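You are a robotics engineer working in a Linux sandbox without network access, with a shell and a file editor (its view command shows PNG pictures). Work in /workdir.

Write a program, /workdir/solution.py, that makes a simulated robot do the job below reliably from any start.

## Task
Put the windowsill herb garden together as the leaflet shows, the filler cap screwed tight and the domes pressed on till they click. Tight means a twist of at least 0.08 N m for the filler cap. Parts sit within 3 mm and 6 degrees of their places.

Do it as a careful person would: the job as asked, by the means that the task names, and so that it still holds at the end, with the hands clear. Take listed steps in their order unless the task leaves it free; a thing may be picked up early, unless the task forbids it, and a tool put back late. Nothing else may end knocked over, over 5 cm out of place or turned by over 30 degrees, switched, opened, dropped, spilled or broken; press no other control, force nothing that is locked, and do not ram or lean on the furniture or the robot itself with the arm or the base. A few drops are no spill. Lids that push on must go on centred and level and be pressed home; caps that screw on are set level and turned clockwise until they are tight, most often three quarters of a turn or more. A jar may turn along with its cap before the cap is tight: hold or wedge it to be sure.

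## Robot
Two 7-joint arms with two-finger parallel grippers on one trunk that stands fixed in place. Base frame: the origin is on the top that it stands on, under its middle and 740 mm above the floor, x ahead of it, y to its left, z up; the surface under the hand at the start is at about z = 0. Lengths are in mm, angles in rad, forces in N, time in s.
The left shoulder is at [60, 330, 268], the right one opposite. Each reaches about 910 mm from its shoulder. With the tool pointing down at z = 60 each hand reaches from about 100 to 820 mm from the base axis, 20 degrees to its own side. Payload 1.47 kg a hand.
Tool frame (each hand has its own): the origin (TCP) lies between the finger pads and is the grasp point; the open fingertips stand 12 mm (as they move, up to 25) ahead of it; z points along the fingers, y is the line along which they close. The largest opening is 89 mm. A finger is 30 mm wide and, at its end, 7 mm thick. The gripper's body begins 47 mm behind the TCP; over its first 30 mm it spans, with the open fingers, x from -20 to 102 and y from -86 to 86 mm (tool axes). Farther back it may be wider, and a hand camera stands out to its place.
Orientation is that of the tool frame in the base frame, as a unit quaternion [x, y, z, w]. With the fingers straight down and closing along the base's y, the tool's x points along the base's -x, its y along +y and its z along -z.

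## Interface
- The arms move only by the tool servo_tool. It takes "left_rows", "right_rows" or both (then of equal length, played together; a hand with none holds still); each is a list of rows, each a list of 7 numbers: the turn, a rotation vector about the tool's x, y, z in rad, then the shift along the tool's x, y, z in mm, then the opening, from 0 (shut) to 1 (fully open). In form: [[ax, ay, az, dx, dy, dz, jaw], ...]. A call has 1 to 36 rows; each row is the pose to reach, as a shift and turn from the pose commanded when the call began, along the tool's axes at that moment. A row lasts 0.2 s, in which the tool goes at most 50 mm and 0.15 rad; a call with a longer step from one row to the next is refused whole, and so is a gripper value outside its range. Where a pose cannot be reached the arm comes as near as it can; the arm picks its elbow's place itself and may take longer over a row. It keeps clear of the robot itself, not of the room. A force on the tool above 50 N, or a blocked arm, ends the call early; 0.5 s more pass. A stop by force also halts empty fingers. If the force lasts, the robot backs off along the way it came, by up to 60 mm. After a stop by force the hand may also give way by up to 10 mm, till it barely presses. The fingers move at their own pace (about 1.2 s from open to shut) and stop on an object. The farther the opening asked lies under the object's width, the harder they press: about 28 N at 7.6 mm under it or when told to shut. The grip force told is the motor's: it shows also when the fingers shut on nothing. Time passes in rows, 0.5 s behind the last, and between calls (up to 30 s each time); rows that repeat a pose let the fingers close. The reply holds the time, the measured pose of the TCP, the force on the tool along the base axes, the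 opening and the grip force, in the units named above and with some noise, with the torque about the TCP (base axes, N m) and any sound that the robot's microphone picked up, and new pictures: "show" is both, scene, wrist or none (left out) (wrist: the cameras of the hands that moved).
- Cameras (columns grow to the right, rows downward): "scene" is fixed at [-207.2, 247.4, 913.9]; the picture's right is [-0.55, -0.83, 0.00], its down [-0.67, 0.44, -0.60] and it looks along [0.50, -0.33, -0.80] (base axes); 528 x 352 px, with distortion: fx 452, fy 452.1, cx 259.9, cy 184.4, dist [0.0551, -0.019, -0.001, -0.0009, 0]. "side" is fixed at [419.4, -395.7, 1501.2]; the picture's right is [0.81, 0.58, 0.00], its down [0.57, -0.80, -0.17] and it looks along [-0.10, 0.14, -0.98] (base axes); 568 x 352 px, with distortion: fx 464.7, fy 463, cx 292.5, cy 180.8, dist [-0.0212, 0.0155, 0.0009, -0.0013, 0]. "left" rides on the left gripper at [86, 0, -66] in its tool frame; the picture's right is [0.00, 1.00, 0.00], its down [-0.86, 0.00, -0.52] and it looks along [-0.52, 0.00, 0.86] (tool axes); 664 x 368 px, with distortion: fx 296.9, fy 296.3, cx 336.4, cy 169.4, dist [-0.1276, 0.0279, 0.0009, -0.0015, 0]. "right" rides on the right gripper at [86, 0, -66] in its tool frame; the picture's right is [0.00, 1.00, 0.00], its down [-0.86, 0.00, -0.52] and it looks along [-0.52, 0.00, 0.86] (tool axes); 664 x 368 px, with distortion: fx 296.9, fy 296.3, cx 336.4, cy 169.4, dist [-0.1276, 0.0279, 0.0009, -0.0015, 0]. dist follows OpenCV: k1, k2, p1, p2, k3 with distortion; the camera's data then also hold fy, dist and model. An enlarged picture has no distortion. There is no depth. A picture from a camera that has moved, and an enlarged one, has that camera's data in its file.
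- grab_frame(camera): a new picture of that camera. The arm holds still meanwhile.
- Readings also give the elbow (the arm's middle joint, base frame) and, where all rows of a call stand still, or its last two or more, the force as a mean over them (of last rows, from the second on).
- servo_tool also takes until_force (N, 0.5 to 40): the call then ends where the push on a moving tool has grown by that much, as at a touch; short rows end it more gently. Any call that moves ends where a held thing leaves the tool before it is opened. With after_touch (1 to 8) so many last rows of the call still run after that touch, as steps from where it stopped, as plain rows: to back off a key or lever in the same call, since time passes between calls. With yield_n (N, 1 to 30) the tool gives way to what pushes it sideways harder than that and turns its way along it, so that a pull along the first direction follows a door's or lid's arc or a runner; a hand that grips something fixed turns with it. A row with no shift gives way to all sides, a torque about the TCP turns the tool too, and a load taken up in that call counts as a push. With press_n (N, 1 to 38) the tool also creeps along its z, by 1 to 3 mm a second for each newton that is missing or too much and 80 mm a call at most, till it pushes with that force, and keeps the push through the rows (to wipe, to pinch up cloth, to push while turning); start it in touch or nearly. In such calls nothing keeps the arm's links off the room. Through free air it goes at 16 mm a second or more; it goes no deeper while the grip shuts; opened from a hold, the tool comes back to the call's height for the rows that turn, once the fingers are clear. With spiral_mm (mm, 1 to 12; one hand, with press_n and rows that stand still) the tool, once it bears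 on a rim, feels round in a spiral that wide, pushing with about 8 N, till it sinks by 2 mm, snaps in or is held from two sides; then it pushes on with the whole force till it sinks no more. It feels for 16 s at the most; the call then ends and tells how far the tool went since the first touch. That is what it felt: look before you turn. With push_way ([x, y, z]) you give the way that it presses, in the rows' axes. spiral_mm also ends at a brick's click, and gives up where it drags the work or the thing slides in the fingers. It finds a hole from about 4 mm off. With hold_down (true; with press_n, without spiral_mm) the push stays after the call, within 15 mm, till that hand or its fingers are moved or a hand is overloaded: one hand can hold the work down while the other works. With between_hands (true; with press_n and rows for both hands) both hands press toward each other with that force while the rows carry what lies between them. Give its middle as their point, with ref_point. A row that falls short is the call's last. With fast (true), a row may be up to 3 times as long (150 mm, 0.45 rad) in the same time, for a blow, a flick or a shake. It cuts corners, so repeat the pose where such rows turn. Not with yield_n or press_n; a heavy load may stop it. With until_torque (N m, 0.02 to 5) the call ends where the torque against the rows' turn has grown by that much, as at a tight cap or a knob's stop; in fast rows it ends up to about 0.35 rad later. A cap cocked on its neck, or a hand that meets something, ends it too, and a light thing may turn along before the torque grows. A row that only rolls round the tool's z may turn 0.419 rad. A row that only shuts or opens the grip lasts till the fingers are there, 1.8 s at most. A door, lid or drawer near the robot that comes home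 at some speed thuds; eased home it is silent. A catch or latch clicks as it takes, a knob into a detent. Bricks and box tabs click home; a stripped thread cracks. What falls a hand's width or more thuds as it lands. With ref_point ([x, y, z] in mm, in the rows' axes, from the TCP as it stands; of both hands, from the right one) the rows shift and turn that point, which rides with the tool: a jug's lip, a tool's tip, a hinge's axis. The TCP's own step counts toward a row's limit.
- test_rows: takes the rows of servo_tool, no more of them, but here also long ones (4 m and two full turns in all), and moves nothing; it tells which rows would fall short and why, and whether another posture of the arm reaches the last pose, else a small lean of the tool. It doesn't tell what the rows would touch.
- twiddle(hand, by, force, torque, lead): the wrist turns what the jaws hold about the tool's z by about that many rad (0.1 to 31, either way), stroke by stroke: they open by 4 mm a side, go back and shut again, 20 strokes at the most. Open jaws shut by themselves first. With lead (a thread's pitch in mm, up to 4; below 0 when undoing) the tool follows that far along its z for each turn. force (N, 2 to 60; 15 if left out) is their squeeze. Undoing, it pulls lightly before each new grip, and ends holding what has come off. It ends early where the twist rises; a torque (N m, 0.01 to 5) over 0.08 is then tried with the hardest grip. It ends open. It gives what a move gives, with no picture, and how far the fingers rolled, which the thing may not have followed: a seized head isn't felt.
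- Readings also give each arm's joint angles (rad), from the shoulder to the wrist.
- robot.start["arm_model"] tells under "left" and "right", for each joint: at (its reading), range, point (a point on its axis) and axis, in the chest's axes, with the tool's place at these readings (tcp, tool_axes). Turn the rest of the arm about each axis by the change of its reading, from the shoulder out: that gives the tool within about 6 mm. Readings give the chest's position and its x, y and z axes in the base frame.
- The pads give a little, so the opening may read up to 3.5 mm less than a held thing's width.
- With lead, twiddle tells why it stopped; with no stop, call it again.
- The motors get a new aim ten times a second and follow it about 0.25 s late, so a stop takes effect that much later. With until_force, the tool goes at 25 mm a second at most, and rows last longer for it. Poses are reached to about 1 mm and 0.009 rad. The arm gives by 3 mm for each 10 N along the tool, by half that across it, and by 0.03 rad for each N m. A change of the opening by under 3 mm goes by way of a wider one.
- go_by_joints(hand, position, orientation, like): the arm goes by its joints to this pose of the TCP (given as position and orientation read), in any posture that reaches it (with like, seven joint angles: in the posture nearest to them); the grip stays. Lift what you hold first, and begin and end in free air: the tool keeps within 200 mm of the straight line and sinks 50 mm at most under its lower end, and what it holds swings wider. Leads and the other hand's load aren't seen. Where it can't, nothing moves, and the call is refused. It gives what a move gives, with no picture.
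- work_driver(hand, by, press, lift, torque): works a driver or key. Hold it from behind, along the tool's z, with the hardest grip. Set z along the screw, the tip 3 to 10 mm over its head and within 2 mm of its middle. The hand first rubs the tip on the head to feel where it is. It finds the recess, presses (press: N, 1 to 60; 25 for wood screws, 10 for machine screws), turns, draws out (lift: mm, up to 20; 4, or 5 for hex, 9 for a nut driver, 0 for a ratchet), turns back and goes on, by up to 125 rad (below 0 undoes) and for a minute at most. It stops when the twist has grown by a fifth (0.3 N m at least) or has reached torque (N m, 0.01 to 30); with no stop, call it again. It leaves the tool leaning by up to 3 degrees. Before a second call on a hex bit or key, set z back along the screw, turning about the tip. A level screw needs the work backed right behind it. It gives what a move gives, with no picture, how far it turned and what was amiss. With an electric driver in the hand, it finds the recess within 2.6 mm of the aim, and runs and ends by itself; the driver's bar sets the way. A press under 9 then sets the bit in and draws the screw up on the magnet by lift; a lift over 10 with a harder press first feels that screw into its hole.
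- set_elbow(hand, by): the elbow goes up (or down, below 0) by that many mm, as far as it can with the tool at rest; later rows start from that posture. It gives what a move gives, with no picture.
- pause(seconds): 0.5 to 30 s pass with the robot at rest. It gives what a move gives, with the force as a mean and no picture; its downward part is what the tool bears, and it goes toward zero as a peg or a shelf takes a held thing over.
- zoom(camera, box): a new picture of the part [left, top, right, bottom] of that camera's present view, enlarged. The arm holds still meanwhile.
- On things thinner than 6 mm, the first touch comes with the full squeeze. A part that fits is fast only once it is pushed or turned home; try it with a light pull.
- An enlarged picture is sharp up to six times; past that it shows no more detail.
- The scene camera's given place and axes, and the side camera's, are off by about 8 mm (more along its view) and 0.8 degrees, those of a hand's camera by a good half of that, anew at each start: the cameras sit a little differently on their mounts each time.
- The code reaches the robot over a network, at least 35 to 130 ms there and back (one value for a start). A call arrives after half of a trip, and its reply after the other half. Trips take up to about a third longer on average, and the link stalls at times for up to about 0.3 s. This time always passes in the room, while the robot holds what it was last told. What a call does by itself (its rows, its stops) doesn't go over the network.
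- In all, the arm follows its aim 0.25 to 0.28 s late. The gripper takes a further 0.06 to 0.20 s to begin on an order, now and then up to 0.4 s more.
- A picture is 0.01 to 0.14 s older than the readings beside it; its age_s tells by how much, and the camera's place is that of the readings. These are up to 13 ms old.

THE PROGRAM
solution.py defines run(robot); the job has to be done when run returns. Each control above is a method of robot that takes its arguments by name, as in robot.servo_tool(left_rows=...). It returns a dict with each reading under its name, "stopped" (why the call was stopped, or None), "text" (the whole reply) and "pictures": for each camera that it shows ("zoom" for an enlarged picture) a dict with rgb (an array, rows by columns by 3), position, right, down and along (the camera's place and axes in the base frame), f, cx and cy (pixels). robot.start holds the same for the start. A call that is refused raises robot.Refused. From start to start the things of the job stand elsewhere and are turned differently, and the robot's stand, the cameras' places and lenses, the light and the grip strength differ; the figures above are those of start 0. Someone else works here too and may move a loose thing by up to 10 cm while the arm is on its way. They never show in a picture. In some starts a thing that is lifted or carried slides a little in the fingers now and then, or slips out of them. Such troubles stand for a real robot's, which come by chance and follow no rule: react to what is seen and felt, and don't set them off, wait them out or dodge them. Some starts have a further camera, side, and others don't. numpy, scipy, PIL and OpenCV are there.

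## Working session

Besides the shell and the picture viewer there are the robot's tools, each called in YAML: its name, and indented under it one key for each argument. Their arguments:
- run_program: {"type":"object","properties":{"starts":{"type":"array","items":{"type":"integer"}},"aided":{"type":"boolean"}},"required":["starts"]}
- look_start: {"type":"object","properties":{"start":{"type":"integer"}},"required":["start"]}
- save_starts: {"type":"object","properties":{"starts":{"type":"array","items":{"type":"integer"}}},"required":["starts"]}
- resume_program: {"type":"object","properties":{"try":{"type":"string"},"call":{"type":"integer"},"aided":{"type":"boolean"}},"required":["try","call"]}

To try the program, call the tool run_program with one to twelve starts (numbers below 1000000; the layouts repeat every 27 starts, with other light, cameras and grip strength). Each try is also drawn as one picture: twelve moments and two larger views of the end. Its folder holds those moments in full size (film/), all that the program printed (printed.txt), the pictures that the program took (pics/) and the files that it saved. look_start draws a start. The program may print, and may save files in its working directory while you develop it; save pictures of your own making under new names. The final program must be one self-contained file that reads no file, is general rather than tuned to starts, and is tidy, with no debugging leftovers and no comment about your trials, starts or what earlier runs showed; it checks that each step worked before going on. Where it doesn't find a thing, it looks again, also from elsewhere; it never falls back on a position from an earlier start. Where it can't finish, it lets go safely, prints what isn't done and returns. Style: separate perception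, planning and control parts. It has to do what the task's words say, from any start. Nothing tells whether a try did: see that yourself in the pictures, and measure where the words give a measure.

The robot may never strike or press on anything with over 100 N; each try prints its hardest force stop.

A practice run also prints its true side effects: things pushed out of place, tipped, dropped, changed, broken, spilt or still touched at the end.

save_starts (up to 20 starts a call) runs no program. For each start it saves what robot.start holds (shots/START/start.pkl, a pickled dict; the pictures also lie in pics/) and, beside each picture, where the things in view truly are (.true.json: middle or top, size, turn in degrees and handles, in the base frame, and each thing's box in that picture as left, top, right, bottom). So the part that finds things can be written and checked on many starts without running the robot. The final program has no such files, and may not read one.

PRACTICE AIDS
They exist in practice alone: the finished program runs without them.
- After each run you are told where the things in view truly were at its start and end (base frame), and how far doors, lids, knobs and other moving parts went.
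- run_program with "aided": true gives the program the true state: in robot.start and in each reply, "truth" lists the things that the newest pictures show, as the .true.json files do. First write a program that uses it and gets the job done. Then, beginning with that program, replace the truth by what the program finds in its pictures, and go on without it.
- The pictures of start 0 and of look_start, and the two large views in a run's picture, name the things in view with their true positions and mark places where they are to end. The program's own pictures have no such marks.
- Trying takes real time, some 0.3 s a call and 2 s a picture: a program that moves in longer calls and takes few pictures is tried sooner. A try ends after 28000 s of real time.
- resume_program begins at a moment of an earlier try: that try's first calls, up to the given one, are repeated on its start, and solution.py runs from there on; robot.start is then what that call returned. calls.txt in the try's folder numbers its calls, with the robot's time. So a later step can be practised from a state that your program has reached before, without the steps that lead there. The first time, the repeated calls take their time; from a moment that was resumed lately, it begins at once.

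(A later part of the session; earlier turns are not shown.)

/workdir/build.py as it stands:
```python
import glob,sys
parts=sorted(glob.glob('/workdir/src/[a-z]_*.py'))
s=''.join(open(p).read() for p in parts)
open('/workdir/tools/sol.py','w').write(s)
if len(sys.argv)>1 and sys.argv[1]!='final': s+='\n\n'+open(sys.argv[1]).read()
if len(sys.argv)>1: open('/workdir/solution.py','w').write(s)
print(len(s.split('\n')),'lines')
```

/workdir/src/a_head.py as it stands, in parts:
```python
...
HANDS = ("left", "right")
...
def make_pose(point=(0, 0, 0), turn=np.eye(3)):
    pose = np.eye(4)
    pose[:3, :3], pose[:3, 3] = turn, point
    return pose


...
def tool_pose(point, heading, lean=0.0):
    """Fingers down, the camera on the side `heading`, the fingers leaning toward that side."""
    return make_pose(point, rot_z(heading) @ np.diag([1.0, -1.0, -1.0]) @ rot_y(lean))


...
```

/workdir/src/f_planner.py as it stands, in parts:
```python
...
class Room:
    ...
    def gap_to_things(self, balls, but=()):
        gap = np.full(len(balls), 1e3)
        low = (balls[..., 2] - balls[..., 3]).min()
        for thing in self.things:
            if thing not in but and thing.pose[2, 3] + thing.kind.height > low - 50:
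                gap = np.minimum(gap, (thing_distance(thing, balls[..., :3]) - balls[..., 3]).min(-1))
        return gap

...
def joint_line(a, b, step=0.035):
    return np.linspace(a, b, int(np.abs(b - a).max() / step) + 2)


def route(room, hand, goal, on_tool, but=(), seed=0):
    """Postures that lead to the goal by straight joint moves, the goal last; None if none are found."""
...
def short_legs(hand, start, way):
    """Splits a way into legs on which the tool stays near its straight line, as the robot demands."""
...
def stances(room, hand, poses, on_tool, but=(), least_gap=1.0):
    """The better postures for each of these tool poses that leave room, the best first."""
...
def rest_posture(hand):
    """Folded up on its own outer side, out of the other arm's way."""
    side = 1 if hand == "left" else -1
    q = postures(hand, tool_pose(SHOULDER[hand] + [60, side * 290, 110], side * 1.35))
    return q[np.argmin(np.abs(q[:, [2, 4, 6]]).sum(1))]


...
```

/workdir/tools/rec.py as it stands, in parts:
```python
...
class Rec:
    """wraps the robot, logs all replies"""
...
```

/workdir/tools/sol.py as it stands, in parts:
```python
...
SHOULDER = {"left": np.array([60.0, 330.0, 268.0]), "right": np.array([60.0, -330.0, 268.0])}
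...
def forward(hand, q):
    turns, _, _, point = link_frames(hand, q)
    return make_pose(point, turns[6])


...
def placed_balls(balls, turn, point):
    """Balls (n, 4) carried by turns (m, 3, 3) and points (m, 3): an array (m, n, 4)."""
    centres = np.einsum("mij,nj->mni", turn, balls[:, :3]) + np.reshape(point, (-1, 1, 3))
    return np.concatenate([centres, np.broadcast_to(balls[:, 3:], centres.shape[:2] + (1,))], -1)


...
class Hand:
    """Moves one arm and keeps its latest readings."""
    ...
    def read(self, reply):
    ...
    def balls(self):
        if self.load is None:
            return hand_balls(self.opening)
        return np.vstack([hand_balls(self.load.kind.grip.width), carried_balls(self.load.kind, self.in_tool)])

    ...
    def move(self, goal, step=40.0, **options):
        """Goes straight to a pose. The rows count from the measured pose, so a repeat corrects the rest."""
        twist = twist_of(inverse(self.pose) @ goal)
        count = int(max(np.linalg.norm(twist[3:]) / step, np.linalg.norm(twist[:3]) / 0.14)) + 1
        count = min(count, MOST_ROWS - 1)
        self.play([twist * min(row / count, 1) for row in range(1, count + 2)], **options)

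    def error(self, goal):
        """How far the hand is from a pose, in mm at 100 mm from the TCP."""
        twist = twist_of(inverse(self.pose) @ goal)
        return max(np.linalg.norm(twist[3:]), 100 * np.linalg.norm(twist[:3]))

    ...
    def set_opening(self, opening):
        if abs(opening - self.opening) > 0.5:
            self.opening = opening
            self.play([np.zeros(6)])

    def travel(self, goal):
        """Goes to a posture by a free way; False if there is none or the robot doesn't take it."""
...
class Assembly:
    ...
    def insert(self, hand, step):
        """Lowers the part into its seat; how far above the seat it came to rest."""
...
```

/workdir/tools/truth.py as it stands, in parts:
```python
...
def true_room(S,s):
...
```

run_program:
  starts: [1,3,7,9,10,12,17,18]
  aided: true

```text
start 1: the program ran to its end; ended at 413 s after 291 calls; force stops 0; side effects: none; picture: runs/009_start1/film.png
truly, at the start (base frame, mm): garden tank middle [311.0, 152.0, 30.0], turned 93.0 degrees; garden deck middle [450.0, 104.0, 10.0], turned -89.0 degrees; plant basket middle [172.0, 96.0, 25.0], turned 56.0 degrees; seedling plug middle [453.0, 311.0, 33.0], turned -12.0 degrees; plant basket middle [303.0, 366.0, 25.0], turned -85.0 degrees; seedling plug middle [103.0, 458.0, 33.0], turned 35.0 degrees; plant basket middle [392.0, 611.0, 25.0], turned -11.0 degrees; seedling plug middle [283.0, 481.0, 33.0], turned -147.0 degrees; water gauge middle [224.0, -109.0, 46.0], turned -112.0 degrees; lamp post middle [289.0, -136.0, 90.0], turned -112.0 degrees; lamp bar middle [288.0, -295.0, 13.0], turned 155.0 degrees; filler cap middle [118.0, 24.0, 8.0], turned 83.0 degrees; dome middle [380.0, 363.0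, 18.0], turned 179.0 degrees; dome middle [483.0, 471.0, 18.0], turned 25.0 degrees; dome middle [235.0, 557.0, 18.0], turned -107.0 degrees; garden leaflet middle [616.0, 114.0, 133.0], turned -89.0 degrees
truly, at the end (base frame, mm): garden tank middle [311.0, 152.0, 30.0], turned 93.0 degrees; garden deck middle [325.0, 152.0, 62.0], turned 93.0 degrees; plant basket middle [325.0, 168.0, 51.0], turned 79.0 degrees; seedling plug middle [324.0, 169.0, 62.0], turned -42.0 degrees; plant basket middle [331.0, 44.0, 51.0], turned -43.0 degrees; seedling plug middle [103.0, 458.0, 33.0], turned 35.0 degrees; plant basket middle [327.0, 106.0, 51.0], turned -27.0 degrees; seedling plug middle [328.0, 106.0, 62.0], turned -177.0 degrees; water gauge middle [321.0, 214.0, 55.0], turned -27.0 degrees; lamp post middle [288.0, -135.0, 90.0], turned -112.0 degrees; lamp bar middle [288.0, -295.0, 13.0], turned 155.0 degrees; filler cap middle [319.0, 267.0, 68.0], turned -10.0 degrees; dome middle [380.0, 363.0, 18.0], turned 179.0 degrees; dome middle [483.0, 471.0, 18.0], turned 25.0 degrees; dome middle [235.0, 557.0, 18.0], turned -107.0 degrees; door panel middle [362.0, 730.0, 72.0], turned -90.0 degrees
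SETBACK the left arm finds no way call 273 t 401.6
SETBACK the left arm finds no way call 278 t 408.2
SETBACK the left arm finds no way call 282 t 412.2
END Traceback (most recent call last):
  File "solution.py", line 1034, in run
    try: A.run();print('done')
         ~~~~~^^
  File "solution.py", line 963, in run
    self.do(step)
    ~~~~~~~^^^^^^
  File "solution.py", line 1029, in do
    raise Setback('gave up')
<run_path>.Setback: gave up

start 3: the program ran to its end; ended at 84 s after 72 calls; force stops 0; side effects: none; picture: runs/009_start3/film.png
truly, at the start (base frame, mm): garden tank middle [216.0, -207.0, 30.0], turned -90.0 degrees; garden deck middle [354.0, -159.0, 10.0], turned -91.0 degrees; plant basket middle [139.0, 68.0, 25.0], turned 98.0 degrees; seedling plug middle [196.0, 4.0, 33.0], turned 4.0 degrees; plant basket middle [164.0, 187.0, 25.0], turned -125.0 degrees; seedling plug middle [243.0, 90.0, 33.0], turned -141.0 degrees; plant basket middle [58.0, 230.0, 25.0], turned 48.0 degrees; seedling plug middle [257.0, 2.0, 33.0], turned -54.0 degrees; water gauge middle [289.0, -426.0, 46.0], turned -79.0 degrees; lamp post middle [357.0, -412.0, 90.0], turned -79.0 degrees; lamp bar middle [225.0, -568.0, 13.0], turned 172.0 degrees; filler cap middle [93.0, -180.0, 8.0], turned 50.0 degrees; dome middle [362.0, 84.0, 18.0], turned 178.0 degrees; dome middle [76.0, -93.0, 18.0], turned 65.0 degrees; dome middle [327.0, 250.0, 18.0], turned 9.0 degrees; garden leaflet middle [516.0, -157.0, 133.0], turned -91.0 degrees
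truly, at the end (base frame, mm): garden tank middle [216.0, -207.0, 30.0], turned -90.0 degrees; garden deck middle [202.0, -207.0, 62.0], turned -90.0 degrees; plant basket middle [139.0, 68.0, 25.0], turned 98.0 degrees; seedling plug middle [196.0, 4.0, 33.0], turned 4.0 degrees; plant basket middle [164.0, 187.0, 25.0], turned -125.0 degrees; seedling plug middle [243.0, 90.0, 33.0], turned -141.0 degrees; plant basket middle [58.0, 230.0, 25.0], turned 48.0 degrees; seedling plug middle [257.0, 2.0, 33.0], turned -54.0 degrees; water gauge middle [289.0, -426.0, 46.0], turned -79.0 degrees; lamp post middle [357.0, -412.0, 90.0], turned -79.0 degrees; lamp bar middle [225.0, -568.0, 13.0], turned 172.0 degrees; filler cap middle [93.0, -180.0, 8.0], turned 50.0 degrees; dome middle [362.0, 84.0, 18.0], turned 178.0 degrees; dome middle [76.0, -93.0, 18.0], turned 65.0 degrees; dome middle [327.0, 250.0, 18.0], turned 9.0 degrees; door panel middle [168.0, 430.0, 72.0], turned -90.0 degrees
SETBACK the right arm finds no way call 63 t 82.5
SETBACK the right arm finds no way call 63 t 82.5
SETBACK the right arm finds no way call 63 t 82.5
END Traceback (most recent call last):
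  File "solution.py", line 1034, in run
    try: A.run();print('done')
         ~~~~~^^
  File "solution.py", line 963, in run
    self.do(step)
    ~~~~~~~^^^^^^
  File "solution.py", line 1029, in do
    raise Setback('gave up')
<run_path>.Setback: gave up

start 7: the program ran to its end; ended at 83 s after 68 calls; force stops 0; side effects: none; picture: runs/009_start7/film.png
truly, at the start (base frame, mm): garden tank middle [305.0, -173.0, 30.0], turned -87.0 degrees; garden deck middle [454.0, -159.0, 10.0], turned -87.0 degrees; plant basket middle [140.0, -130.0, 25.0], turned -24.0 degrees; seedling plug middle [297.0, 88.0, 33.0], turned 34.0 degrees; plant basket middle [103.0, -40.0, 25.0], turned 166.0 degrees; seedling plug middle [192.0, -3.0, 33.0], turned 96.0 degrees; plant basket middle [112.0, 148.0, 25.0], turned -114.0 degrees; seedling plug middle [517.0, 95.0, 33.0], turned -90.0 degrees; water gauge middle [363.0, -381.0, 46.0], turned -108.0 degrees; lamp post middle [430.0, -403.0, 90.0], turned -108.0 degrees; lamp bar middle [418.0, -611.0, 13.0], turned 135.0 degrees; filler cap middle [156.0, -372.0, 8.0], turned -127.0 degrees; dome middle [161.0, -275.0, 18.0], turned -13.0 degrees; dome middle [384.0, 78.0, 18.0], turned -130.0 degrees; dome middle [401.0, 208.0, 18.0], turned 157.0 degrees; garden leaflet middle [624.0, -180.0, 133.0], turned -90.0 degrees
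truly, at the end (base frame, mm): garden tank middle [305.0, -173.0, 30.0], turned -87.0 degrees; garden deck middle [291.0, -174.0, 62.0], turned -87.0 degrees; plant basket middle [140.0, -130.0, 25.0], turned -24.0 degrees; seedling plug middle [297.0, 88.0, 33.0], turned 34.0 degrees; plant basket middle [103.0, -40.0, 25.0], turned 166.0 degrees; seedling plug middle [192.0, -3.0, 33.0], turned 96.0 degrees; plant basket middle [112.0, 148.0, 25.0], turned -114.0 degrees; seedling plug middle [517.0, 95.0, 33.0], turned -90.0 degrees; water gauge middle [363.0, -381.0, 46.0], turned -108.0 degrees; lamp post middle [430.0, -403.0, 90.0], turned -108.0 degrees; lamp bar middle [418.0, -611.0, 13.0], turned 135.0 degrees; filler cap middle [156.0, -372.0, 8.0], turned -127.0 degrees; dome middle [161.0, -275.0, 18.0], turned -13.0 degrees; dome middle [384.0, 78.0, 18.0], turned -130.0 degrees; dome middle [401.0, 208.0, 18.0], turned 157.0 degrees; post holder middle [397.0, -392.0, 17.0], turned -108.0 degrees
SETBACK the left arm finds no way call 59 t 78.5
SETBACK the left arm finds no way call 59 t 78.5
SETBACK the left arm finds no way call 59 t 78.5
END Traceback (most recent call last):
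  File "solution.py", line 1034, in run
    try: A.run();print('done')
         ~~~~~^^
  File "solution.py", line 963, in run
    self.do(step)
    ~~~~~~~^^^^^^
  File "solution.py", line 1029, in do
    raise Setback('gave up')
<run_path>.Setback: gave up

start 9: the program ran to its end; ended at 58 s after 50 calls; force stops 0; side effects: hg deck is still touched; picture: runs/009_start9/film.png
truly, at the start (base frame, mm): garden tank middle [131.0, -150.0, 30.0], turned -2.0 degrees; garden deck middle [413.0, -87.0, 10.0], turned -82.0 degrees; plant basket middle [256.0, 167.0, 25.0], turned -112.0 degrees; seedling plug middle [258.0, 392.0, 33.0], turned 58.0 degrees; plant basket middle [220.0, 277.0, 25.0], turned -105.0 degrees; seedling plug middle [345.0, 118.0, 33.0], turned 35.0 degrees; plant basket middle [247.0, 42.0, 25.0], turned -149.0 degrees; seedling plug middle [355.0, 203.0, 33.0], turned 118.0 degrees; water gauge middle [383.0, -291.0, 46.0], turned -86.0 degrees; lamp post middle [452.0, -286.0, 90.0], turned -86.0 degrees; lamp bar middle [310.0, -446.0, 13.0], turned 2.0 degrees; filler cap middle [247.0, -290.0, 8.0], turned 19.0 degrees; dome middle [311.0, 270.0, 18.0], turned 9.0 degrees; dome middle [463.0, 152.0, 18.0], turned -90.0 degrees; dome middle [591.0, 209.0, 18.0], turned 12.0 degrees; garden leaflet middle [624.0, -80.0, 133.0], turned -90.0 degrees
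truly, at the end (base frame, mm): garden tank middle [131.0, -150.0, 30.0], turned -2.0 degrees; garden deck middle [409.0, 93.0, 515.0], turned -45.0 degrees; plant basket middle [256.0, 167.0, 25.0], turned -112.0 degrees; seedling plug middle [258.0, 392.0, 33.0], turned 58.0 degrees; plant basket middle [220.0, 277.0, 25.0], turned -105.0 degrees; seedling plug middle [345.0, 118.0, 33.0], turned 35.0 degrees; plant basket middle [247.0, 42.0, 25.0], turned -149.0 degrees; seedling plug middle [355.0, 203.0, 33.0], turned 118.0 degrees; water gauge middle [383.0, -291.0, 46.0], turned -86.0 degrees; lamp post middle [452.0, -286.0, 90.0], turned -86.0 degrees; lamp bar middle [310.0, -446.0, 13.0], turned 2.0 degrees; filler cap middle [247.0, -290.0, 8.0], turned 19.0 degrees; dome middle [311.0, 270.0, 18.0], turned 9.0 degrees; dome middle [463.0, 152.0, 18.0], turned -90.0 degrees; dome middle [591.0, 209.0, 18.0], turned 12.0 degrees; door panel middle [268.0, 530.0, 72.0], turned -90.0 degrees
SETBACK the right arm finds no way call 47 t 57.7
END eturn _do(self,step)
                ~~~^^^^^^^^^^^
  File "solution.py", line 952, in do
    self.go(hand, carry.put.hover)
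    ~~~~~~~^^^^^^^^^^^^^^^^^^^^^^^
  File "solution.py", line 817, in go
    raise Setback(f"the {hand.name} arm finds no way")
<run_path>.Setback: the right arm finds no way

start 10: the program ran to its end; ended at 524 s after 366 calls; force stops 0; side effects: none; picture: runs/009_start10/film.png
truly, at the start (base frame, mm): garden tank middle [123.0, -607.0, 30.0], turned 0.0 degrees; garden deck middle [447.0, -472.0, 10.0], turned -88.0 degrees; plant basket middle [185.0, 0.0, 25.0], turned -89.0 degrees; seedling plug middle [298.0, -96.0, 33.0], turned -114.0 degrees; plant basket middle [291.0, -476.0, 25.0], turned 91.0 degrees; seedling plug middle [491.0, -27.0, 33.0], turned 152.0 degrees; plant basket middle [81.0, -127.0, 25.0], turned 96.0 degrees; seedling plug middle [285.0, -228.0, 33.0], turned 16.0 degrees; water gauge middle [346.0, -727.0, 46.0], turned -79.0 degrees; lamp post middle [415.0, -714.0, 90.0], turned -79.0 degrees; lamp bar middle [379.0, -827.0, 13.0], turned -180.0 degrees; filler cap middle [331.0, -595.0, 8.0], turned 5.0 degrees; dome middle [142.0, -487.0, 18.0], turned 13.0 degrees; dome middle [161.0, -405.0, 18.0], turned -30.0 degrees; dome middle [461.0, -226.0, 18.0], turned -84.0 degrees; door panel middle [362.0, 130.0, 72.0], turned -90.0 degrees
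truly, at the end (base frame, mm): garden tank middle [123.0, -607.0, 30.0], turned 0.0 degrees; garden deck middle [123.0, -622.0, 62.0], turned 0.0 degrees; plant basket middle [77.0, -622.0, 51.0], turned -180.0 degrees; seedling plug middle [140.0, -622.0, 62.0], turned -171.0 degrees; plant basket middle [139.0, -622.0, 51.0], turned 60.0 degrees; seedling plug middle [77.0, -622.0, 62.0], turned 0.0 degrees; plant basket middle [15.0, -621.0, 51.0], turned 142.0 degrees; seedling plug middle [15.0, -621.0, 62.0], turned -119.0 degrees; water gauge middle [185.0, -622.0, 55.0], turned -90.0 degrees; lamp post middle [415.0, -714.0, 90.0], turned -79.0 degrees; lamp bar middle [379.0, -827.0, 13.0], turned -180.0 degrees; filler cap middle [238.0, -622.0, 68.0], turned -177.0 degrees; dome middle [142.0, -487.0, 18.0], turned 13.0 degrees; dome middle [161.0, -405.0, 18.0], turned -30.0 degrees; dome middle [139.0, -622.0, 88.0], turned 135.0 degrees; end rail middle [255.0, 720.0, 83.0], turned -90.0 degrees
MOVED basket 51 [130.0, -112.0, 25.0] tilt 0 call 205
SETBACK the basket has been moved call 205 t None
SETBACK the right arm finds no way call 357 t 522.0
SETBACK the right arm finds no way call 357 t 522.0
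SETBACK the right arm finds no way call 357 t 522.0
END Traceback (most recent call last):
  File "solution.py", line 1034, in run
    try: A.run();print('done')
         ~~~~~^^
  File "solution.py", line 963, in run
    self.do(step)
    ~~~~~~~^^^^^^
  File "solution.py", line 1029, in do
    raise Setback('gave up')
<run_path>.Setback: gave up

start 12: the program ran to its end; ended at 59 s after 46 calls; force stops 0; side effects: hg deck is still touched; picture: runs/009_start12/film.png
truly, at the start (base frame, mm): garden tank middle [142.0, 151.0, 30.0], turned -175.0 degrees; garden deck middle [382.0, 176.0, 10.0], turned -86.0 degrees; plant basket middle [-17.0, 473.0, 25.0], turned -178.0 degrees; seedling plug middle [385.0, 378.0, 33.0], turned 47.0 degrees; plant basket middle [179.0, 400.0, 25.0], turned 92.0 degrees; seedling plug middle [362.0, 597.0, 33.0], turned 142.0 degrees; plant basket middle [191.0, 287.0, 25.0], turned 106.0 degrees; seedling plug middle [274.0, 333.0, 33.0], turned -120.0 degrees; water gauge middle [347.0, -30.0, 46.0], turned -109.0 degrees; lamp post middle [413.0, -53.0, 90.0], turned -109.0 degrees; lamp bar middle [381.0, -239.0, 13.0], turned -154.0 degrees; filler cap middle [129.0, 10.0, 8.0], turned -71.0 degrees; dome middle [83.0, 561.0, 18.0], turned 66.0 degrees; dome middle [297.0, 467.0, 18.0], turned 94.0 degrees; dome middle [226.0, 653.0, 18.0], turned -113.0 degrees; door panel middle [218.0, 780.0, 72.0], turned -90.0 degrees
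truly, at the end (base frame, mm): garden tank middle [142.0, 151.0, 30.0], turned -175.0 degrees; garden deck middle [382.0, 176.0, 120.0], turned -86.0 degrees; plant basket middle [-17.0, 473.0, 25.0], turned -178.0 degrees; seedling plug middle [385.0, 378.0, 33.0], turned 47.0 degrees; plant basket middle [179.0, 400.0, 25.0], turned 92.0 degrees; seedling plug middle [362.0, 597.0, 33.0], turned 142.0 degrees; plant basket middle [191.0, 287.0, 25.0], turned 106.0 degrees; seedling plug middle [274.0, 333.0, 33.0], turned -120.0 degrees; water gauge middle [347.0, -30.0, 46.0], turned -109.0 degrees; lamp post middle [413.0, -53.0, 90.0], turned -109.0 degrees; lamp bar middle [381.0, -239.0, 13.0], turned -154.0 degrees; filler cap middle [129.0, 10.0, 8.0], turned -71.0 degrees; dome middle [83.0, 561.0, 18.0], turned 66.0 degrees; dome middle [297.0, 467.0, 18.0], turned 94.0 degrees; dome middle [226.0, 653.0, 18.0], turned -113.0 degrees; garden leaflet middle [574.0, 170.0, 133.0], turned -90.0 degrees
SETBACK the right arm finds no way call 43 t 58.8
END eturn _do(self,step)
                ~~~^^^^^^^^^^^
  File "solution.py", line 952, in do
    self.go(hand, carry.put.hover)
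    ~~~~~~~^^^^^^^^^^^^^^^^^^^^^^^
  File "solution.py", line 817, in go
    raise Setback(f"the {hand.name} arm finds no way")
<run_path>.Setback: the right arm finds no way

start 17: the program ran to its end; ended at 51 s after 44 calls; force stops 0; side effects: hg deck is still touched; picture: runs/009_start17/film.png
truly, at the start (base frame, mm): garden tank middle [203.0, -509.0, 30.0], turned 167.0 degrees; garden deck middle [428.0, -461.0, 10.0], turned -90.0 degrees; plant basket middle [315.0, -66.0, 25.0], turned -85.0 degrees; seedling plug middle [213.0, -14.0, 33.0], turned -1.0 degrees; plant basket middle [157.0, -121.0, 25.0], turned -147.0 degrees; seedling plug middle [242.0, -253.0, 33.0], turned 101.0 degrees; plant basket middle [328.0, -348.0, 25.0], turned -164.0 degrees; seedling plug middle [356.0, -135.0, 33.0], turned 2.0 degrees; water gauge middle [340.0, -705.0, 46.0], turned -80.0 degrees; lamp post middle [409.0, -692.0, 90.0], turned -80.0 degrees; lamp bar middle [515.0, -840.0, 13.0], turned 179.0 degrees; filler cap middle [152.0, -732.0, 8.0], turned 102.0 degrees; dome middle [121.0, -199.0, 18.0], turned 87.0 degrees; dome middle [499.0, -113.0, 18.0], turned 34.0 degrees; dome middle [398.0, -253.0, 18.0], turned 102.0 degrees; door panel middle [362.0, 130.0, 72.0], turned -90.0 degrees
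truly, at the end (base frame, mm): garden tank middle [203.0, -509.0, 30.0], turned 167.0 degrees; garden deck middle [452.0, -407.0, 304.0], turned -65.0 degrees; plant basket middle [315.0, -66.0, 25.0], turned -85.0 degrees; seedling plug middle [213.0, -14.0, 33.0], turned -1.0 degrees; plant basket middle [157.0, -121.0, 25.0], turned -147.0 degrees; seedling plug middle [242.0, -253.0, 33.0], turned 101.0 degrees; plant basket middle [328.0, -348.0, 25.0], turned -164.0 degrees; seedling plug middle [356.0, -135.0, 33.0], turned 2.0 degrees; water gauge middle [340.0, -705.0, 46.0], turned -80.0 degrees; lamp post middle [409.0, -692.0, 90.0], turned -80.0 degrees; lamp bar middle [515.0, -840.0, 13.0], turned 179.0 degrees; filler cap middle [152.0, -732.0, 8.0], turned 102.0 degrees; dome middle [121.0, -199.0, 18.0], turned 87.0 degrees; dome middle [499.0, -113.0, 18.0], turned 34.0 degrees; dome middle [398.0, -253.0, 18.0], turned 102.0 degrees; garden leaflet middle [613.0, -435.0, 133.0], turned -89.0 degrees
SETBACK the right arm finds no way call 41 t 50.6
END eturn _do(self,step)
                ~~~^^^^^^^^^^^
  File "solution.py", line 952, in do
    self.go(hand, carry.put.hover)
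    ~~~~~~~^^^^^^^^^^^^^^^^^^^^^^^
  File "solution.py", line 817, in go
    raise Setback(f"the {hand.name} arm finds no way")
<run_path>.Setback: the right arm finds no way

start 18: the program ran to its end; ended at 103 s after 83 calls; force stops 0; side effects: hg cap is still touched; picture: runs/009_start18/film.png
truly, at the start (base frame, mm): garden tank middle [97.0, -164.0, 30.0], turned -171.0 degrees; garden deck middle [385.0, -286.0, 10.0], turned -91.0 degrees; plant basket middle [91.0, 49.0, 25.0], turned -112.0 degrees; seedling plug middle [85.0, -22.0, 33.0], turned -168.0 degrees; plant basket middle [247.0, 180.0, 25.0], turned 41.0 degrees; seedling plug middle [550.0, -69.0, 33.0], turned -149.0 degrees; plant basket middle [187.0, 18.0, 25.0], turned -120.0 degrees; seedling plug middle [447.0, -61.0, 33.0], turned -38.0 degrees; water gauge middle [217.0, -326.0, 46.0], turned -102.0 degrees; lamp post middle [285.0, -341.0, 90.0], turned -102.0 degrees; lamp bar middle [294.0, -608.0, 13.0], turned 166.0 degrees; filler cap middle [269.0, -434.0, 8.0], turned 19.0 degrees; dome middle [275.0, -3.0, 18.0], turned -144.0 degrees; dome middle [403.0, 58.0, 18.0], turned -103.0 degrees; dome middle [349.0, 192.0, 18.0], turned 141.0 degrees; garden leaflet middle [563.0, -332.0, 133.0], turned -89.0 degrees
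truly, at the end (base frame, mm): garden tank middle [97.0, -164.0, 30.0], turned -171.0 degrees; garden deck middle [95.0, -150.0, 62.0], turned -171.0 degrees; plant basket middle [91.0, 49.0, 25.0], turned -112.0 degrees; seedling plug middle [85.0, -22.0, 33.0], turned -168.0 degrees; plant basket middle [247.0, 180.0, 25.0], turned 41.0 degrees; seedling plug middle [550.0, -69.0, 33.0], turned -149.0 degrees; plant basket middle [187.0, 18.0, 25.0], turned -120.0 degrees; seedling plug middle [447.0, -61.0, 33.0], turned -38.0 degrees; water gauge middle [217.0, -326.0, 46.0], turned -102.0 degrees; lamp post middle [285.0, -341.0, 90.0], turned -102.0 degrees; lamp bar middle [294.0, -608.0, 13.0], turned 166.0 degrees; filler cap middle [276.0, -295.0, 226.0], turned 67.0 degrees; dome middle [275.0, -3.0, 18.0], turned -144.0 degrees; dome middle [403.0, 58.0, 18.0], turned -103.0 degrees; dome middle [349.0, 192.0, 18.0], turned 141.0 degrees; post holder middle [251.0, -333.0, 17.0], turned -102.0 degrees
SETBACK the right arm finds no way call 79 t 102.8
END eturn _do(self,step)
                ~~~^^^^^^^^^^^
  File "solution.py", line 952, in do
    self.go(hand, carry.put.hover)
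    ~~~~~~~^^^^^^^^^^^^^^^^^^^^^^^
  File "solution.py", line 817, in go
    raise Setback(f"the {hand.name} arm finds no way")
<run_path>.Setback: the right arm finds no way
```

```bash
cd /workdir; for s in 1 3 7 9 10 12 17 18; do echo "== $s"; grep -B1 -m2 REFUSED runs/009_start$s/trace.txt | cut -c1-330; grep -c REFUSED runs/009_start$s/trace.txt; done; cat runs/009_start*/trace.txt | grep REFUSED | cut -c1-230 | sed 's/\[.*//' | sort | uniq -c
```

```text
== 1
273 go_by l 401.6 [453.2, 288.7, 93.6] F [0.5, 1.0, 0.3] T [-0.01, 0.01, -0.02] gap 52.4 dq0.04  
REFUSED go_by_joints it found no way there; nothing moved [103. 458. 179.] [-1.94 -0.69  0.4   2.74 -2.86 -1.07  2.24]
REFUSED go_by_joints it found no way there; nothing moved [103. 458. 179.] [-1.94 -0.69  0.4   2.74 -2.86 -1.07  2.24]
9
== 3
63 go_by r 82.5 [384.2, -41.9, 417.0] F [0.2, 0.1, -0.1] T [0.02, -0.01, 0.01] gap 57.9 dq0.03  
REFUSED go_by_joints it found no way there; nothing moved [  93. -180.  137.] [ 0.39 -0.62  0.63  2.78 -2.7  -0.94  1.09]
REFUSED go_by_joints it found no way there; nothing moved [  93. -180.  137.] [ 0.39 -0.62  0.63  2.78 -2.7  -0.94  1.09]
9
== 7
58 go_by l 77.1 [290.7, -158.4, 388.1] F [-0.5, -0.6, 0.3] T [-0.01, -0.01, 0.01] gap 57.6 dq0.04  
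REFUSED go_by_joints it found no way there; nothing moved [ 195. -341.  332.] [ 0.96  0.8   0.66  0.78 -0.11  1.47 -1.07]
59 go_by l 78.5 [260.0, -267.4, 306.0] F [0.1, 0.7, 0.6] T [0.0, 0.02, 0.01] gap 57.6 dq0.01  
REFUSED go_by_joints it found no way there; nothing moved [ 195. -341.  132.] [ 0.83  0.84  0.65  1.35 -0.11  0.92 -1.15]
9
== 9
47 go_by r 57.7 [387.8, 93.8, 515.9] F [-0.7, 0.3, -1.7] T [0.01, 0.03, -0.04] gap 19.2 dq0.07  
REFUSED go_by_joints it found no way there; nothing moved [ 116. -163.  317.] [ 0.18 -0.71  0.53  2.3  -2.8  -1.49  2.18]
REFUSED go_by_joints it found no way there; nothing moved [211.  67. 448.] [ 0.02 -0.55  0.61  1.94 -2.25 -0.98  2.08]
3
== 10
357 go_by r 522.0 [187.7, -758.3, 318.1] F [-0.4, -0.8, -0.1] T [0.01, 0.04, -0.02] gap 68.6 dq0.05  
REFUSED go_by_joints it found no way there; nothing moved [ 142. -487.  140.] [-2.3  -0.66  0.82  2.72 -2.57 -0.99 -0.32]
REFUSED go_by_joints it found no way there; nothing moved [ 142. -487.  140.] [-2.3  -0.66  0.82  2.72 -2.57 -0.99 -0.32]
9
== 12
43 servo r 58.8 [381.8, 190.7, 134.9] F [0.5, 0.2, -0.9] T [0.01, 0.02, 0.01] gap 19.1 rows3 [-0.0, -0.01, -0.01, 0.39, -0.68, -75.0, 0.0]  
REFUSED go_by_joints it found no way there; nothing moved [156. 166. 187.] [ 1.45  0.16 -0.07  1.97  0.01  1.01 -0.29]
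REFUSED go_by_joints it found no way there; nothing moved [156. 166. 187.] [ 1.45  0.16 -0.07  1.97  0.01  1.01 -0.29]
3
== 17
41 go_by r 50.6 [434.7, -396.3, 312.6] F [-0.2, 0.2, -1.7] T [0.05, 0.06, 0.03] gap 19.5 dq0.04  
REFUSED go_by_joints it found no way there; nothing moved [ 427. -599.  329.] [ 0.3  -0.74 -0.64  2.63  1.41 -0.32  1.97]
REFUSED go_by_joints it found no way there; nothing moved [ 426. -599.  329.] [ 0.29 -0.74 -0.63  2.63  1.43 -0.32  1.96]
3
== 18
43 servo r 49.6 [382.6, -268.3, 137.3] F [0.8, -0.1, -0.9] T [0.03, 0.01, 0.01] gap 19.3 rows3 [0.01, 0.0, -0.0, -1.5, 0.67, -74.59, 0.0]  
REFUSED go_by_joints it found no way there; nothing moved [ 309. -448.  612.] [-0.23 -1.28  0.03  2.46 -0.65  0.76  2.58]
--
79 go_by r 102.8 [282.1, -302.7, 242.3] F [0.7, 1.1, 0.7] T [0.04, 0.02, 0.01] gap 39.0 dq0.02  
REFUSED go_by_joints it found no way there; nothing moved [ 197. -171.  280.] [ 0.99 -0.18 -0.79  2.36 -2.62 -1.42  0.59]
4
     49 REFUSED go_by_joints it found no way there; nothing moved 
```

```bash
cd /workdir; python3 - <<'E'
s=open('src/f_planner.py').read()
s=s.replace("[60, side * 290, 110], side * 1.35)","[40, side * 420, 110], side * 1.48)").replace("Folded up on its own outer side, out of the other arm's way.","Turned to its own outer side, out of the other arm's way.")
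open('src/f_planner.py','w').write(s)
E
cat > tmp/dev_probe.py <<'E'
import sys,time,os,traceback,pickle;sys.path.insert(0,'/workdir/tools')
from rec import Rec
import truth as TR, types
S=types.SimpleNamespace(**globals())
START=int(os.getcwd().split('start')[-1])
def run(robot):
    R=Rec(robot);room=TR.true_room(S,START%27);hands={h:Hand(R,h,room) for h in HANDS};rng=np.random.default_rng(START)
    for hand in hands.values():
        hand.move(make_pose(np.clip(hand.pose[:3, 3], [-1e3, -1e3, 340], [430, 1e3, 1e3]), hand.pose[:3, :3]))
    for h in HANDS: hands[h].travel(rest_posture(h))
    name=HANDS[START%2];h=hands[name];h.set_opening(60);D=[];side=1 if name=='left' else -1;other=HANDS[1-START%2]
    def go(q):
        pose=forward(name,q);q0=room.joints[name].copy()
        try:
            h.read(R.go_by_joints(hand=name,position=pose[:3,3].tolist(),like=q.tolist(),orientation=Rotation.from_matrix(pose[:3,:3]).as_quat().tolist()));ok=True
        except R.Refused: ok=False
        D.append(dict(hand=name,q0=q0,q=q,got=room.joints[name].copy(),ok=ok,other=room.joints[other],kind='j'));return ok
    t0=time.time()
    while time.time()-t0<420:
        c=[SHOULDER[name],SHOULDER[name],SHOULDER[other],np.zeros(3)][rng.integers(4)];a=rng.uniform(-1.8,1.8);r=rng.uniform(110,230)
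        pose=tool_pose([c[0]+r*np.cos(a),c[1]+r*np.sin(a),rng.uniform(110,260)],rng.uniform(-3.2,3.2))
        st=stances(room,name,[pose],h.balls(),least_gap=5)
        if not st or room.gap_to_things(placed_balls(h.balls(),pose[None,:3,:3],pose[:3,3]))[0]<25: continue
        way=route(room,name,st[0].joints,h.balls())
        if way is None: continue
        for q in short_legs(name,room.joints[name],way):
            if go(q): continue
            line=joint_line(room.joints[name],q,.15)[1:];stuck=False
            i=len(line)-2
            while i>=0 and not go(line[i]): i-=1
            if i<0 and go(line[0]): i=0
            for p in line[i+1:]:
                if not go(p): stuck=True;break
            if stuck:
                back=h.pose;goal=forward(name,p)
                if np.abs(p-room.joints[name]).max()<.3:
                    for p2 in line[i+1:][:3]:
                        h.move(forward(name,p2));e=h.error(forward(name,p2))
                        D.append(dict(hand=name,q=p2,got=room.joints[name].copy(),ok=e<5,err=e,other=room.joints[other],kind='s',text=[l for l in h.text.split('\n') if 'reach' in l or 'stopped' in l]))
                    h.move(back)
                break
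        pickle.dump(D,open('probe.pkl','wb'))
    print(len(D),sum(not d['ok'] for d in D))
E
python3 build.py tmp/dev_probe.py; python3 -c "
import sys;sys.path.insert(0,'tools');import sol as S
print(S.rest_posture('left').round(2))"
```

```text
1011 lines
[-1.51 -0.18  0.03  1.8   0.    1.52 -0.  ]
```

run_program:
  starts: [0,5,19]

```text
start 0: the program ran to its end; ended at 518 s after 266 calls; force stops 0; side effects: none; picture: runs/010_start0/film.png
truly, at the start (base frame, mm): garden tank middle [307.0, -192.0, 30.0], turned 96.0 degrees; garden deck middle [450.0, -230.0, 10.0], turned -91.0 degrees; plant basket middle [337.0, 69.0, 25.0], turned -50.0 degrees; seedling plug middle [249.0, 40.0, 33.0], turned 153.0 degrees; plant basket middle [474.0, -32.0, 25.0], turned 167.0 degrees; seedling plug middle [183.0, -137.0, 33.0], turned -44.0 degrees; plant basket middle [170.0, -2.0, 25.0], turned -63.0 degrees; seedling plug middle [260.0, 219.0, 33.0], turned 7.0 degrees; water gauge middle [284.0, -465.0, 46.0], turned -102.0 degrees; lamp post middle [353.0, -480.0, 90.0], turned -102.0 degrees; lamp bar middle [324.0, -657.0, 13.0], turned 163.0 degrees; filler cap middle [472.0, -486.0, 8.0], turned 115.0 degrees; dome middle [550.0, 74.0, 18.0], turned -12.0 degrees; dome middle [109.0, 94.0, 18.0], turned -134.0 degrees; dome middle [332.0, 238.0, 18.0], turned -48.0 degrees; post holder middle [318.0, -472.0, 17.0], turned -102.0 degrees
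truly, at the end (base frame, mm): garden tank middle [307.0, -192.0, 30.0], turned 96.0 degrees; garden deck middle [450.0, -230.0, 10.0], turned -91.0 degrees; plant basket middle [337.0, 69.0, 25.0], turned -50.0 degrees; seedling plug middle [249.0, 40.0, 33.0], turned 153.0 degrees; plant basket middle [474.0, -32.0, 25.0], turned 167.0 degrees; seedling plug middle [183.0, -137.0, 33.0], turned -44.0 degrees; plant basket middle [170.0, -2.0, 25.0], turned -63.0 degrees; seedling plug middle [260.0, 219.0, 33.0], turned 7.0 degrees; water gauge middle [284.0, -465.0, 46.0], turned -102.0 degrees; lamp post middle [353.0, -480.0, 90.0], turned -102.0 degrees; lamp bar middle [324.0, -657.0, 13.0], turned 163.0 degrees; filler cap middle [472.0, -486.0, 8.0], turned 115.0 degrees; dome middle [550.0, 74.0, 18.0], turned -12.0 degrees; dome middle [109.0, 94.0, 18.0], turned -134.0 degrees; dome middle [332.0, 238.0, 18.0], turned -48.0 degrees; door panel middle [268.0, 380.0, 72.0], turned -90.0 degrees
250 36

start 5: the program ran to its end; ended at 520 s after 238 calls; force stops 0; side effects: none; picture: runs/010_start5/film.png
truly, at the start (base frame, mm): garden tank middle [304.0, -80.0, 30.0], turned -90.0 degrees; garden deck middle [451.0, -99.0, 10.0], turned -95.0 degrees; plant basket middle [366.0, 178.0, 25.0], turned 125.0 degrees; seedling plug middle [191.0, -32.0, 33.0], turned -75.0 degrees; plant basket middle [123.0, -109.0, 25.0], turned -173.0 degrees; seedling plug middle [106.0, -17.0, 33.0], turned 53.0 degrees; plant basket middle [246.0, 394.0, 25.0], turned 93.0 degrees; seedling plug middle [513.0, 325.0, 33.0], turned 9.0 degrees; water gauge middle [338.0, -306.0, 46.0], turned -99.0 degrees; lamp post middle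 [408.0, -316.0, 90.0], turned -99.0 degrees; lamp bar middle [305.0, -466.0, 13.0], turned -172.0 degrees; filler cap middle [55.0, -209.0, 8.0], turned -117.0 degrees; dome middle [450.0, 215.0, 18.0], turned -112.0 degrees; dome middle [274.0, 310.0, 18.0], turned -118.0 degrees; dome middle [169.0, 107.0, 18.0], turned 61.0 degrees; garden leaflet middle [624.0, -80.0, 133.0], turned -90.0 degrees
truly, at the end (base frame, mm): garden tank middle [304.0, -80.0, 30.0], turned -90.0 degrees; garden deck middle [451.0, -99.0, 10.0], turned -95.0 degrees; plant basket middle [366.0, 178.0, 25.0], turned 125.0 degrees; seedling plug middle [191.0, -32.0, 33.0], turned -75.0 degrees; plant basket middle [123.0, -109.0, 25.0], turned -173.0 degrees; seedling plug middle [106.0, -17.0, 33.0], turned 53.0 degrees; plant basket middle [246.0, 394.0, 25.0], turned 93.0 degrees; seedling plug middle [513.0, 325.0, 33.0], turned 9.0 degrees; water gauge middle [338.0, -306.0, 46.0], turned -99.0 degrees; lamp post middle [408.0, -316.0, 90.0], turned -99.0 degrees; lamp bar middle [305.0, -466.0, 13.0], turned -172.0 degrees; filler cap middle [55.0, -209.0, 8.0], turned -117.0 degrees; dome middle [450.0, 215.0, 18.0], turned -112.0 degrees; dome middle [274.0, 310.0, 18.0], turned -118.0 degrees; dome middle [169.0, 107.0, 18.0], turned 61.0 degrees; door panel middle [268.0, 530.0, 72.0], turned -90.0 degrees
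225 13

start 19: the program ran to its end; ended at 504 s after 272 calls; force stops 0; side effects: none; picture: runs/010_start19/film.png
truly, at the start (base frame, mm): garden tank middle [311.0, -54.0, 30.0], turned -89.0 degrees; garden deck middle [453.0, -60.0, 10.0], turned -91.0 degrees; plant basket middle [290.0, 393.0, 25.0], turned 132.0 degrees; seedling plug middle [182.0, -18.0, 33.0], turned -109.0 degrees; plant basket middle [399.0, 163.0, 25.0], turned 167.0 degrees; seedling plug middle [109.0, -18.0, 33.0], turned -75.0 degrees; plant basket middle [138.0, 209.0, 25.0], turned -66.0 degrees; seedling plug middle [464.0, 414.0, 33.0], turned 34.0 degrees; water gauge middle [274.0, -290.0, 46.0], turned -97.0 degrees; lamp post middle [343.0, -299.0, 90.0], turned -97.0 degrees; lamp bar middle [529.0, -370.0, 13.0], turned -5.0 degrees; filler cap middle [177.0, -121.0, 8.0], turned 46.0 degrees; dome middle [456.0, 256.0, 18.0], turned -23.0 degrees; dome middle [251.0, 272.0, 18.0], turned 108.0 degrees; dome middle [323.0, 220.0, 18.0], turned 90.0 degrees; garden leaflet middle [615.0, -82.0, 133.0], turned -89.0 degrees
truly, at the end (base frame, mm): garden tank middle [311.0, -54.0, 30.0], turned -89.0 degrees; garden deck middle [453.0, -60.0, 10.0], turned -91.0 degrees; plant basket middle [290.0, 393.0, 25.0], turned 132.0 degrees; seedling plug middle [182.0, -18.0, 33.0], turned -109.0 degrees; plant basket middle [399.0, 163.0, 25.0], turned 167.0 degrees; seedling plug middle [131.0, 71.0, 33.0], turned -66.0 degrees; plant basket middle [138.0, 209.0, 25.0], turned -66.0 degrees; seedling plug middle [464.0, 414.0, 33.0], turned 34.0 degrees; water gauge middle [274.0, -290.0, 46.0], turned -97.0 degrees; lamp post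 middle [343.0, -299.0, 90.0], turned -97.0 degrees; lamp bar middle [529.0, -370.0, 13.0], turned -5.0 degrees; filler cap middle [177.0, -121.0, 8.0], turned 46.0 degrees; dome middle [456.0, 256.0, 18.0], turned -23.0 degrees; dome middle [251.0, 272.0, 18.0], turned 108.0 degrees; dome middle [323.0, 220.0, 18.0], turned 90.0 degrees; post holder middle [308.0, -294.0, 17.0], turned -97.0 degrees
255 55
```

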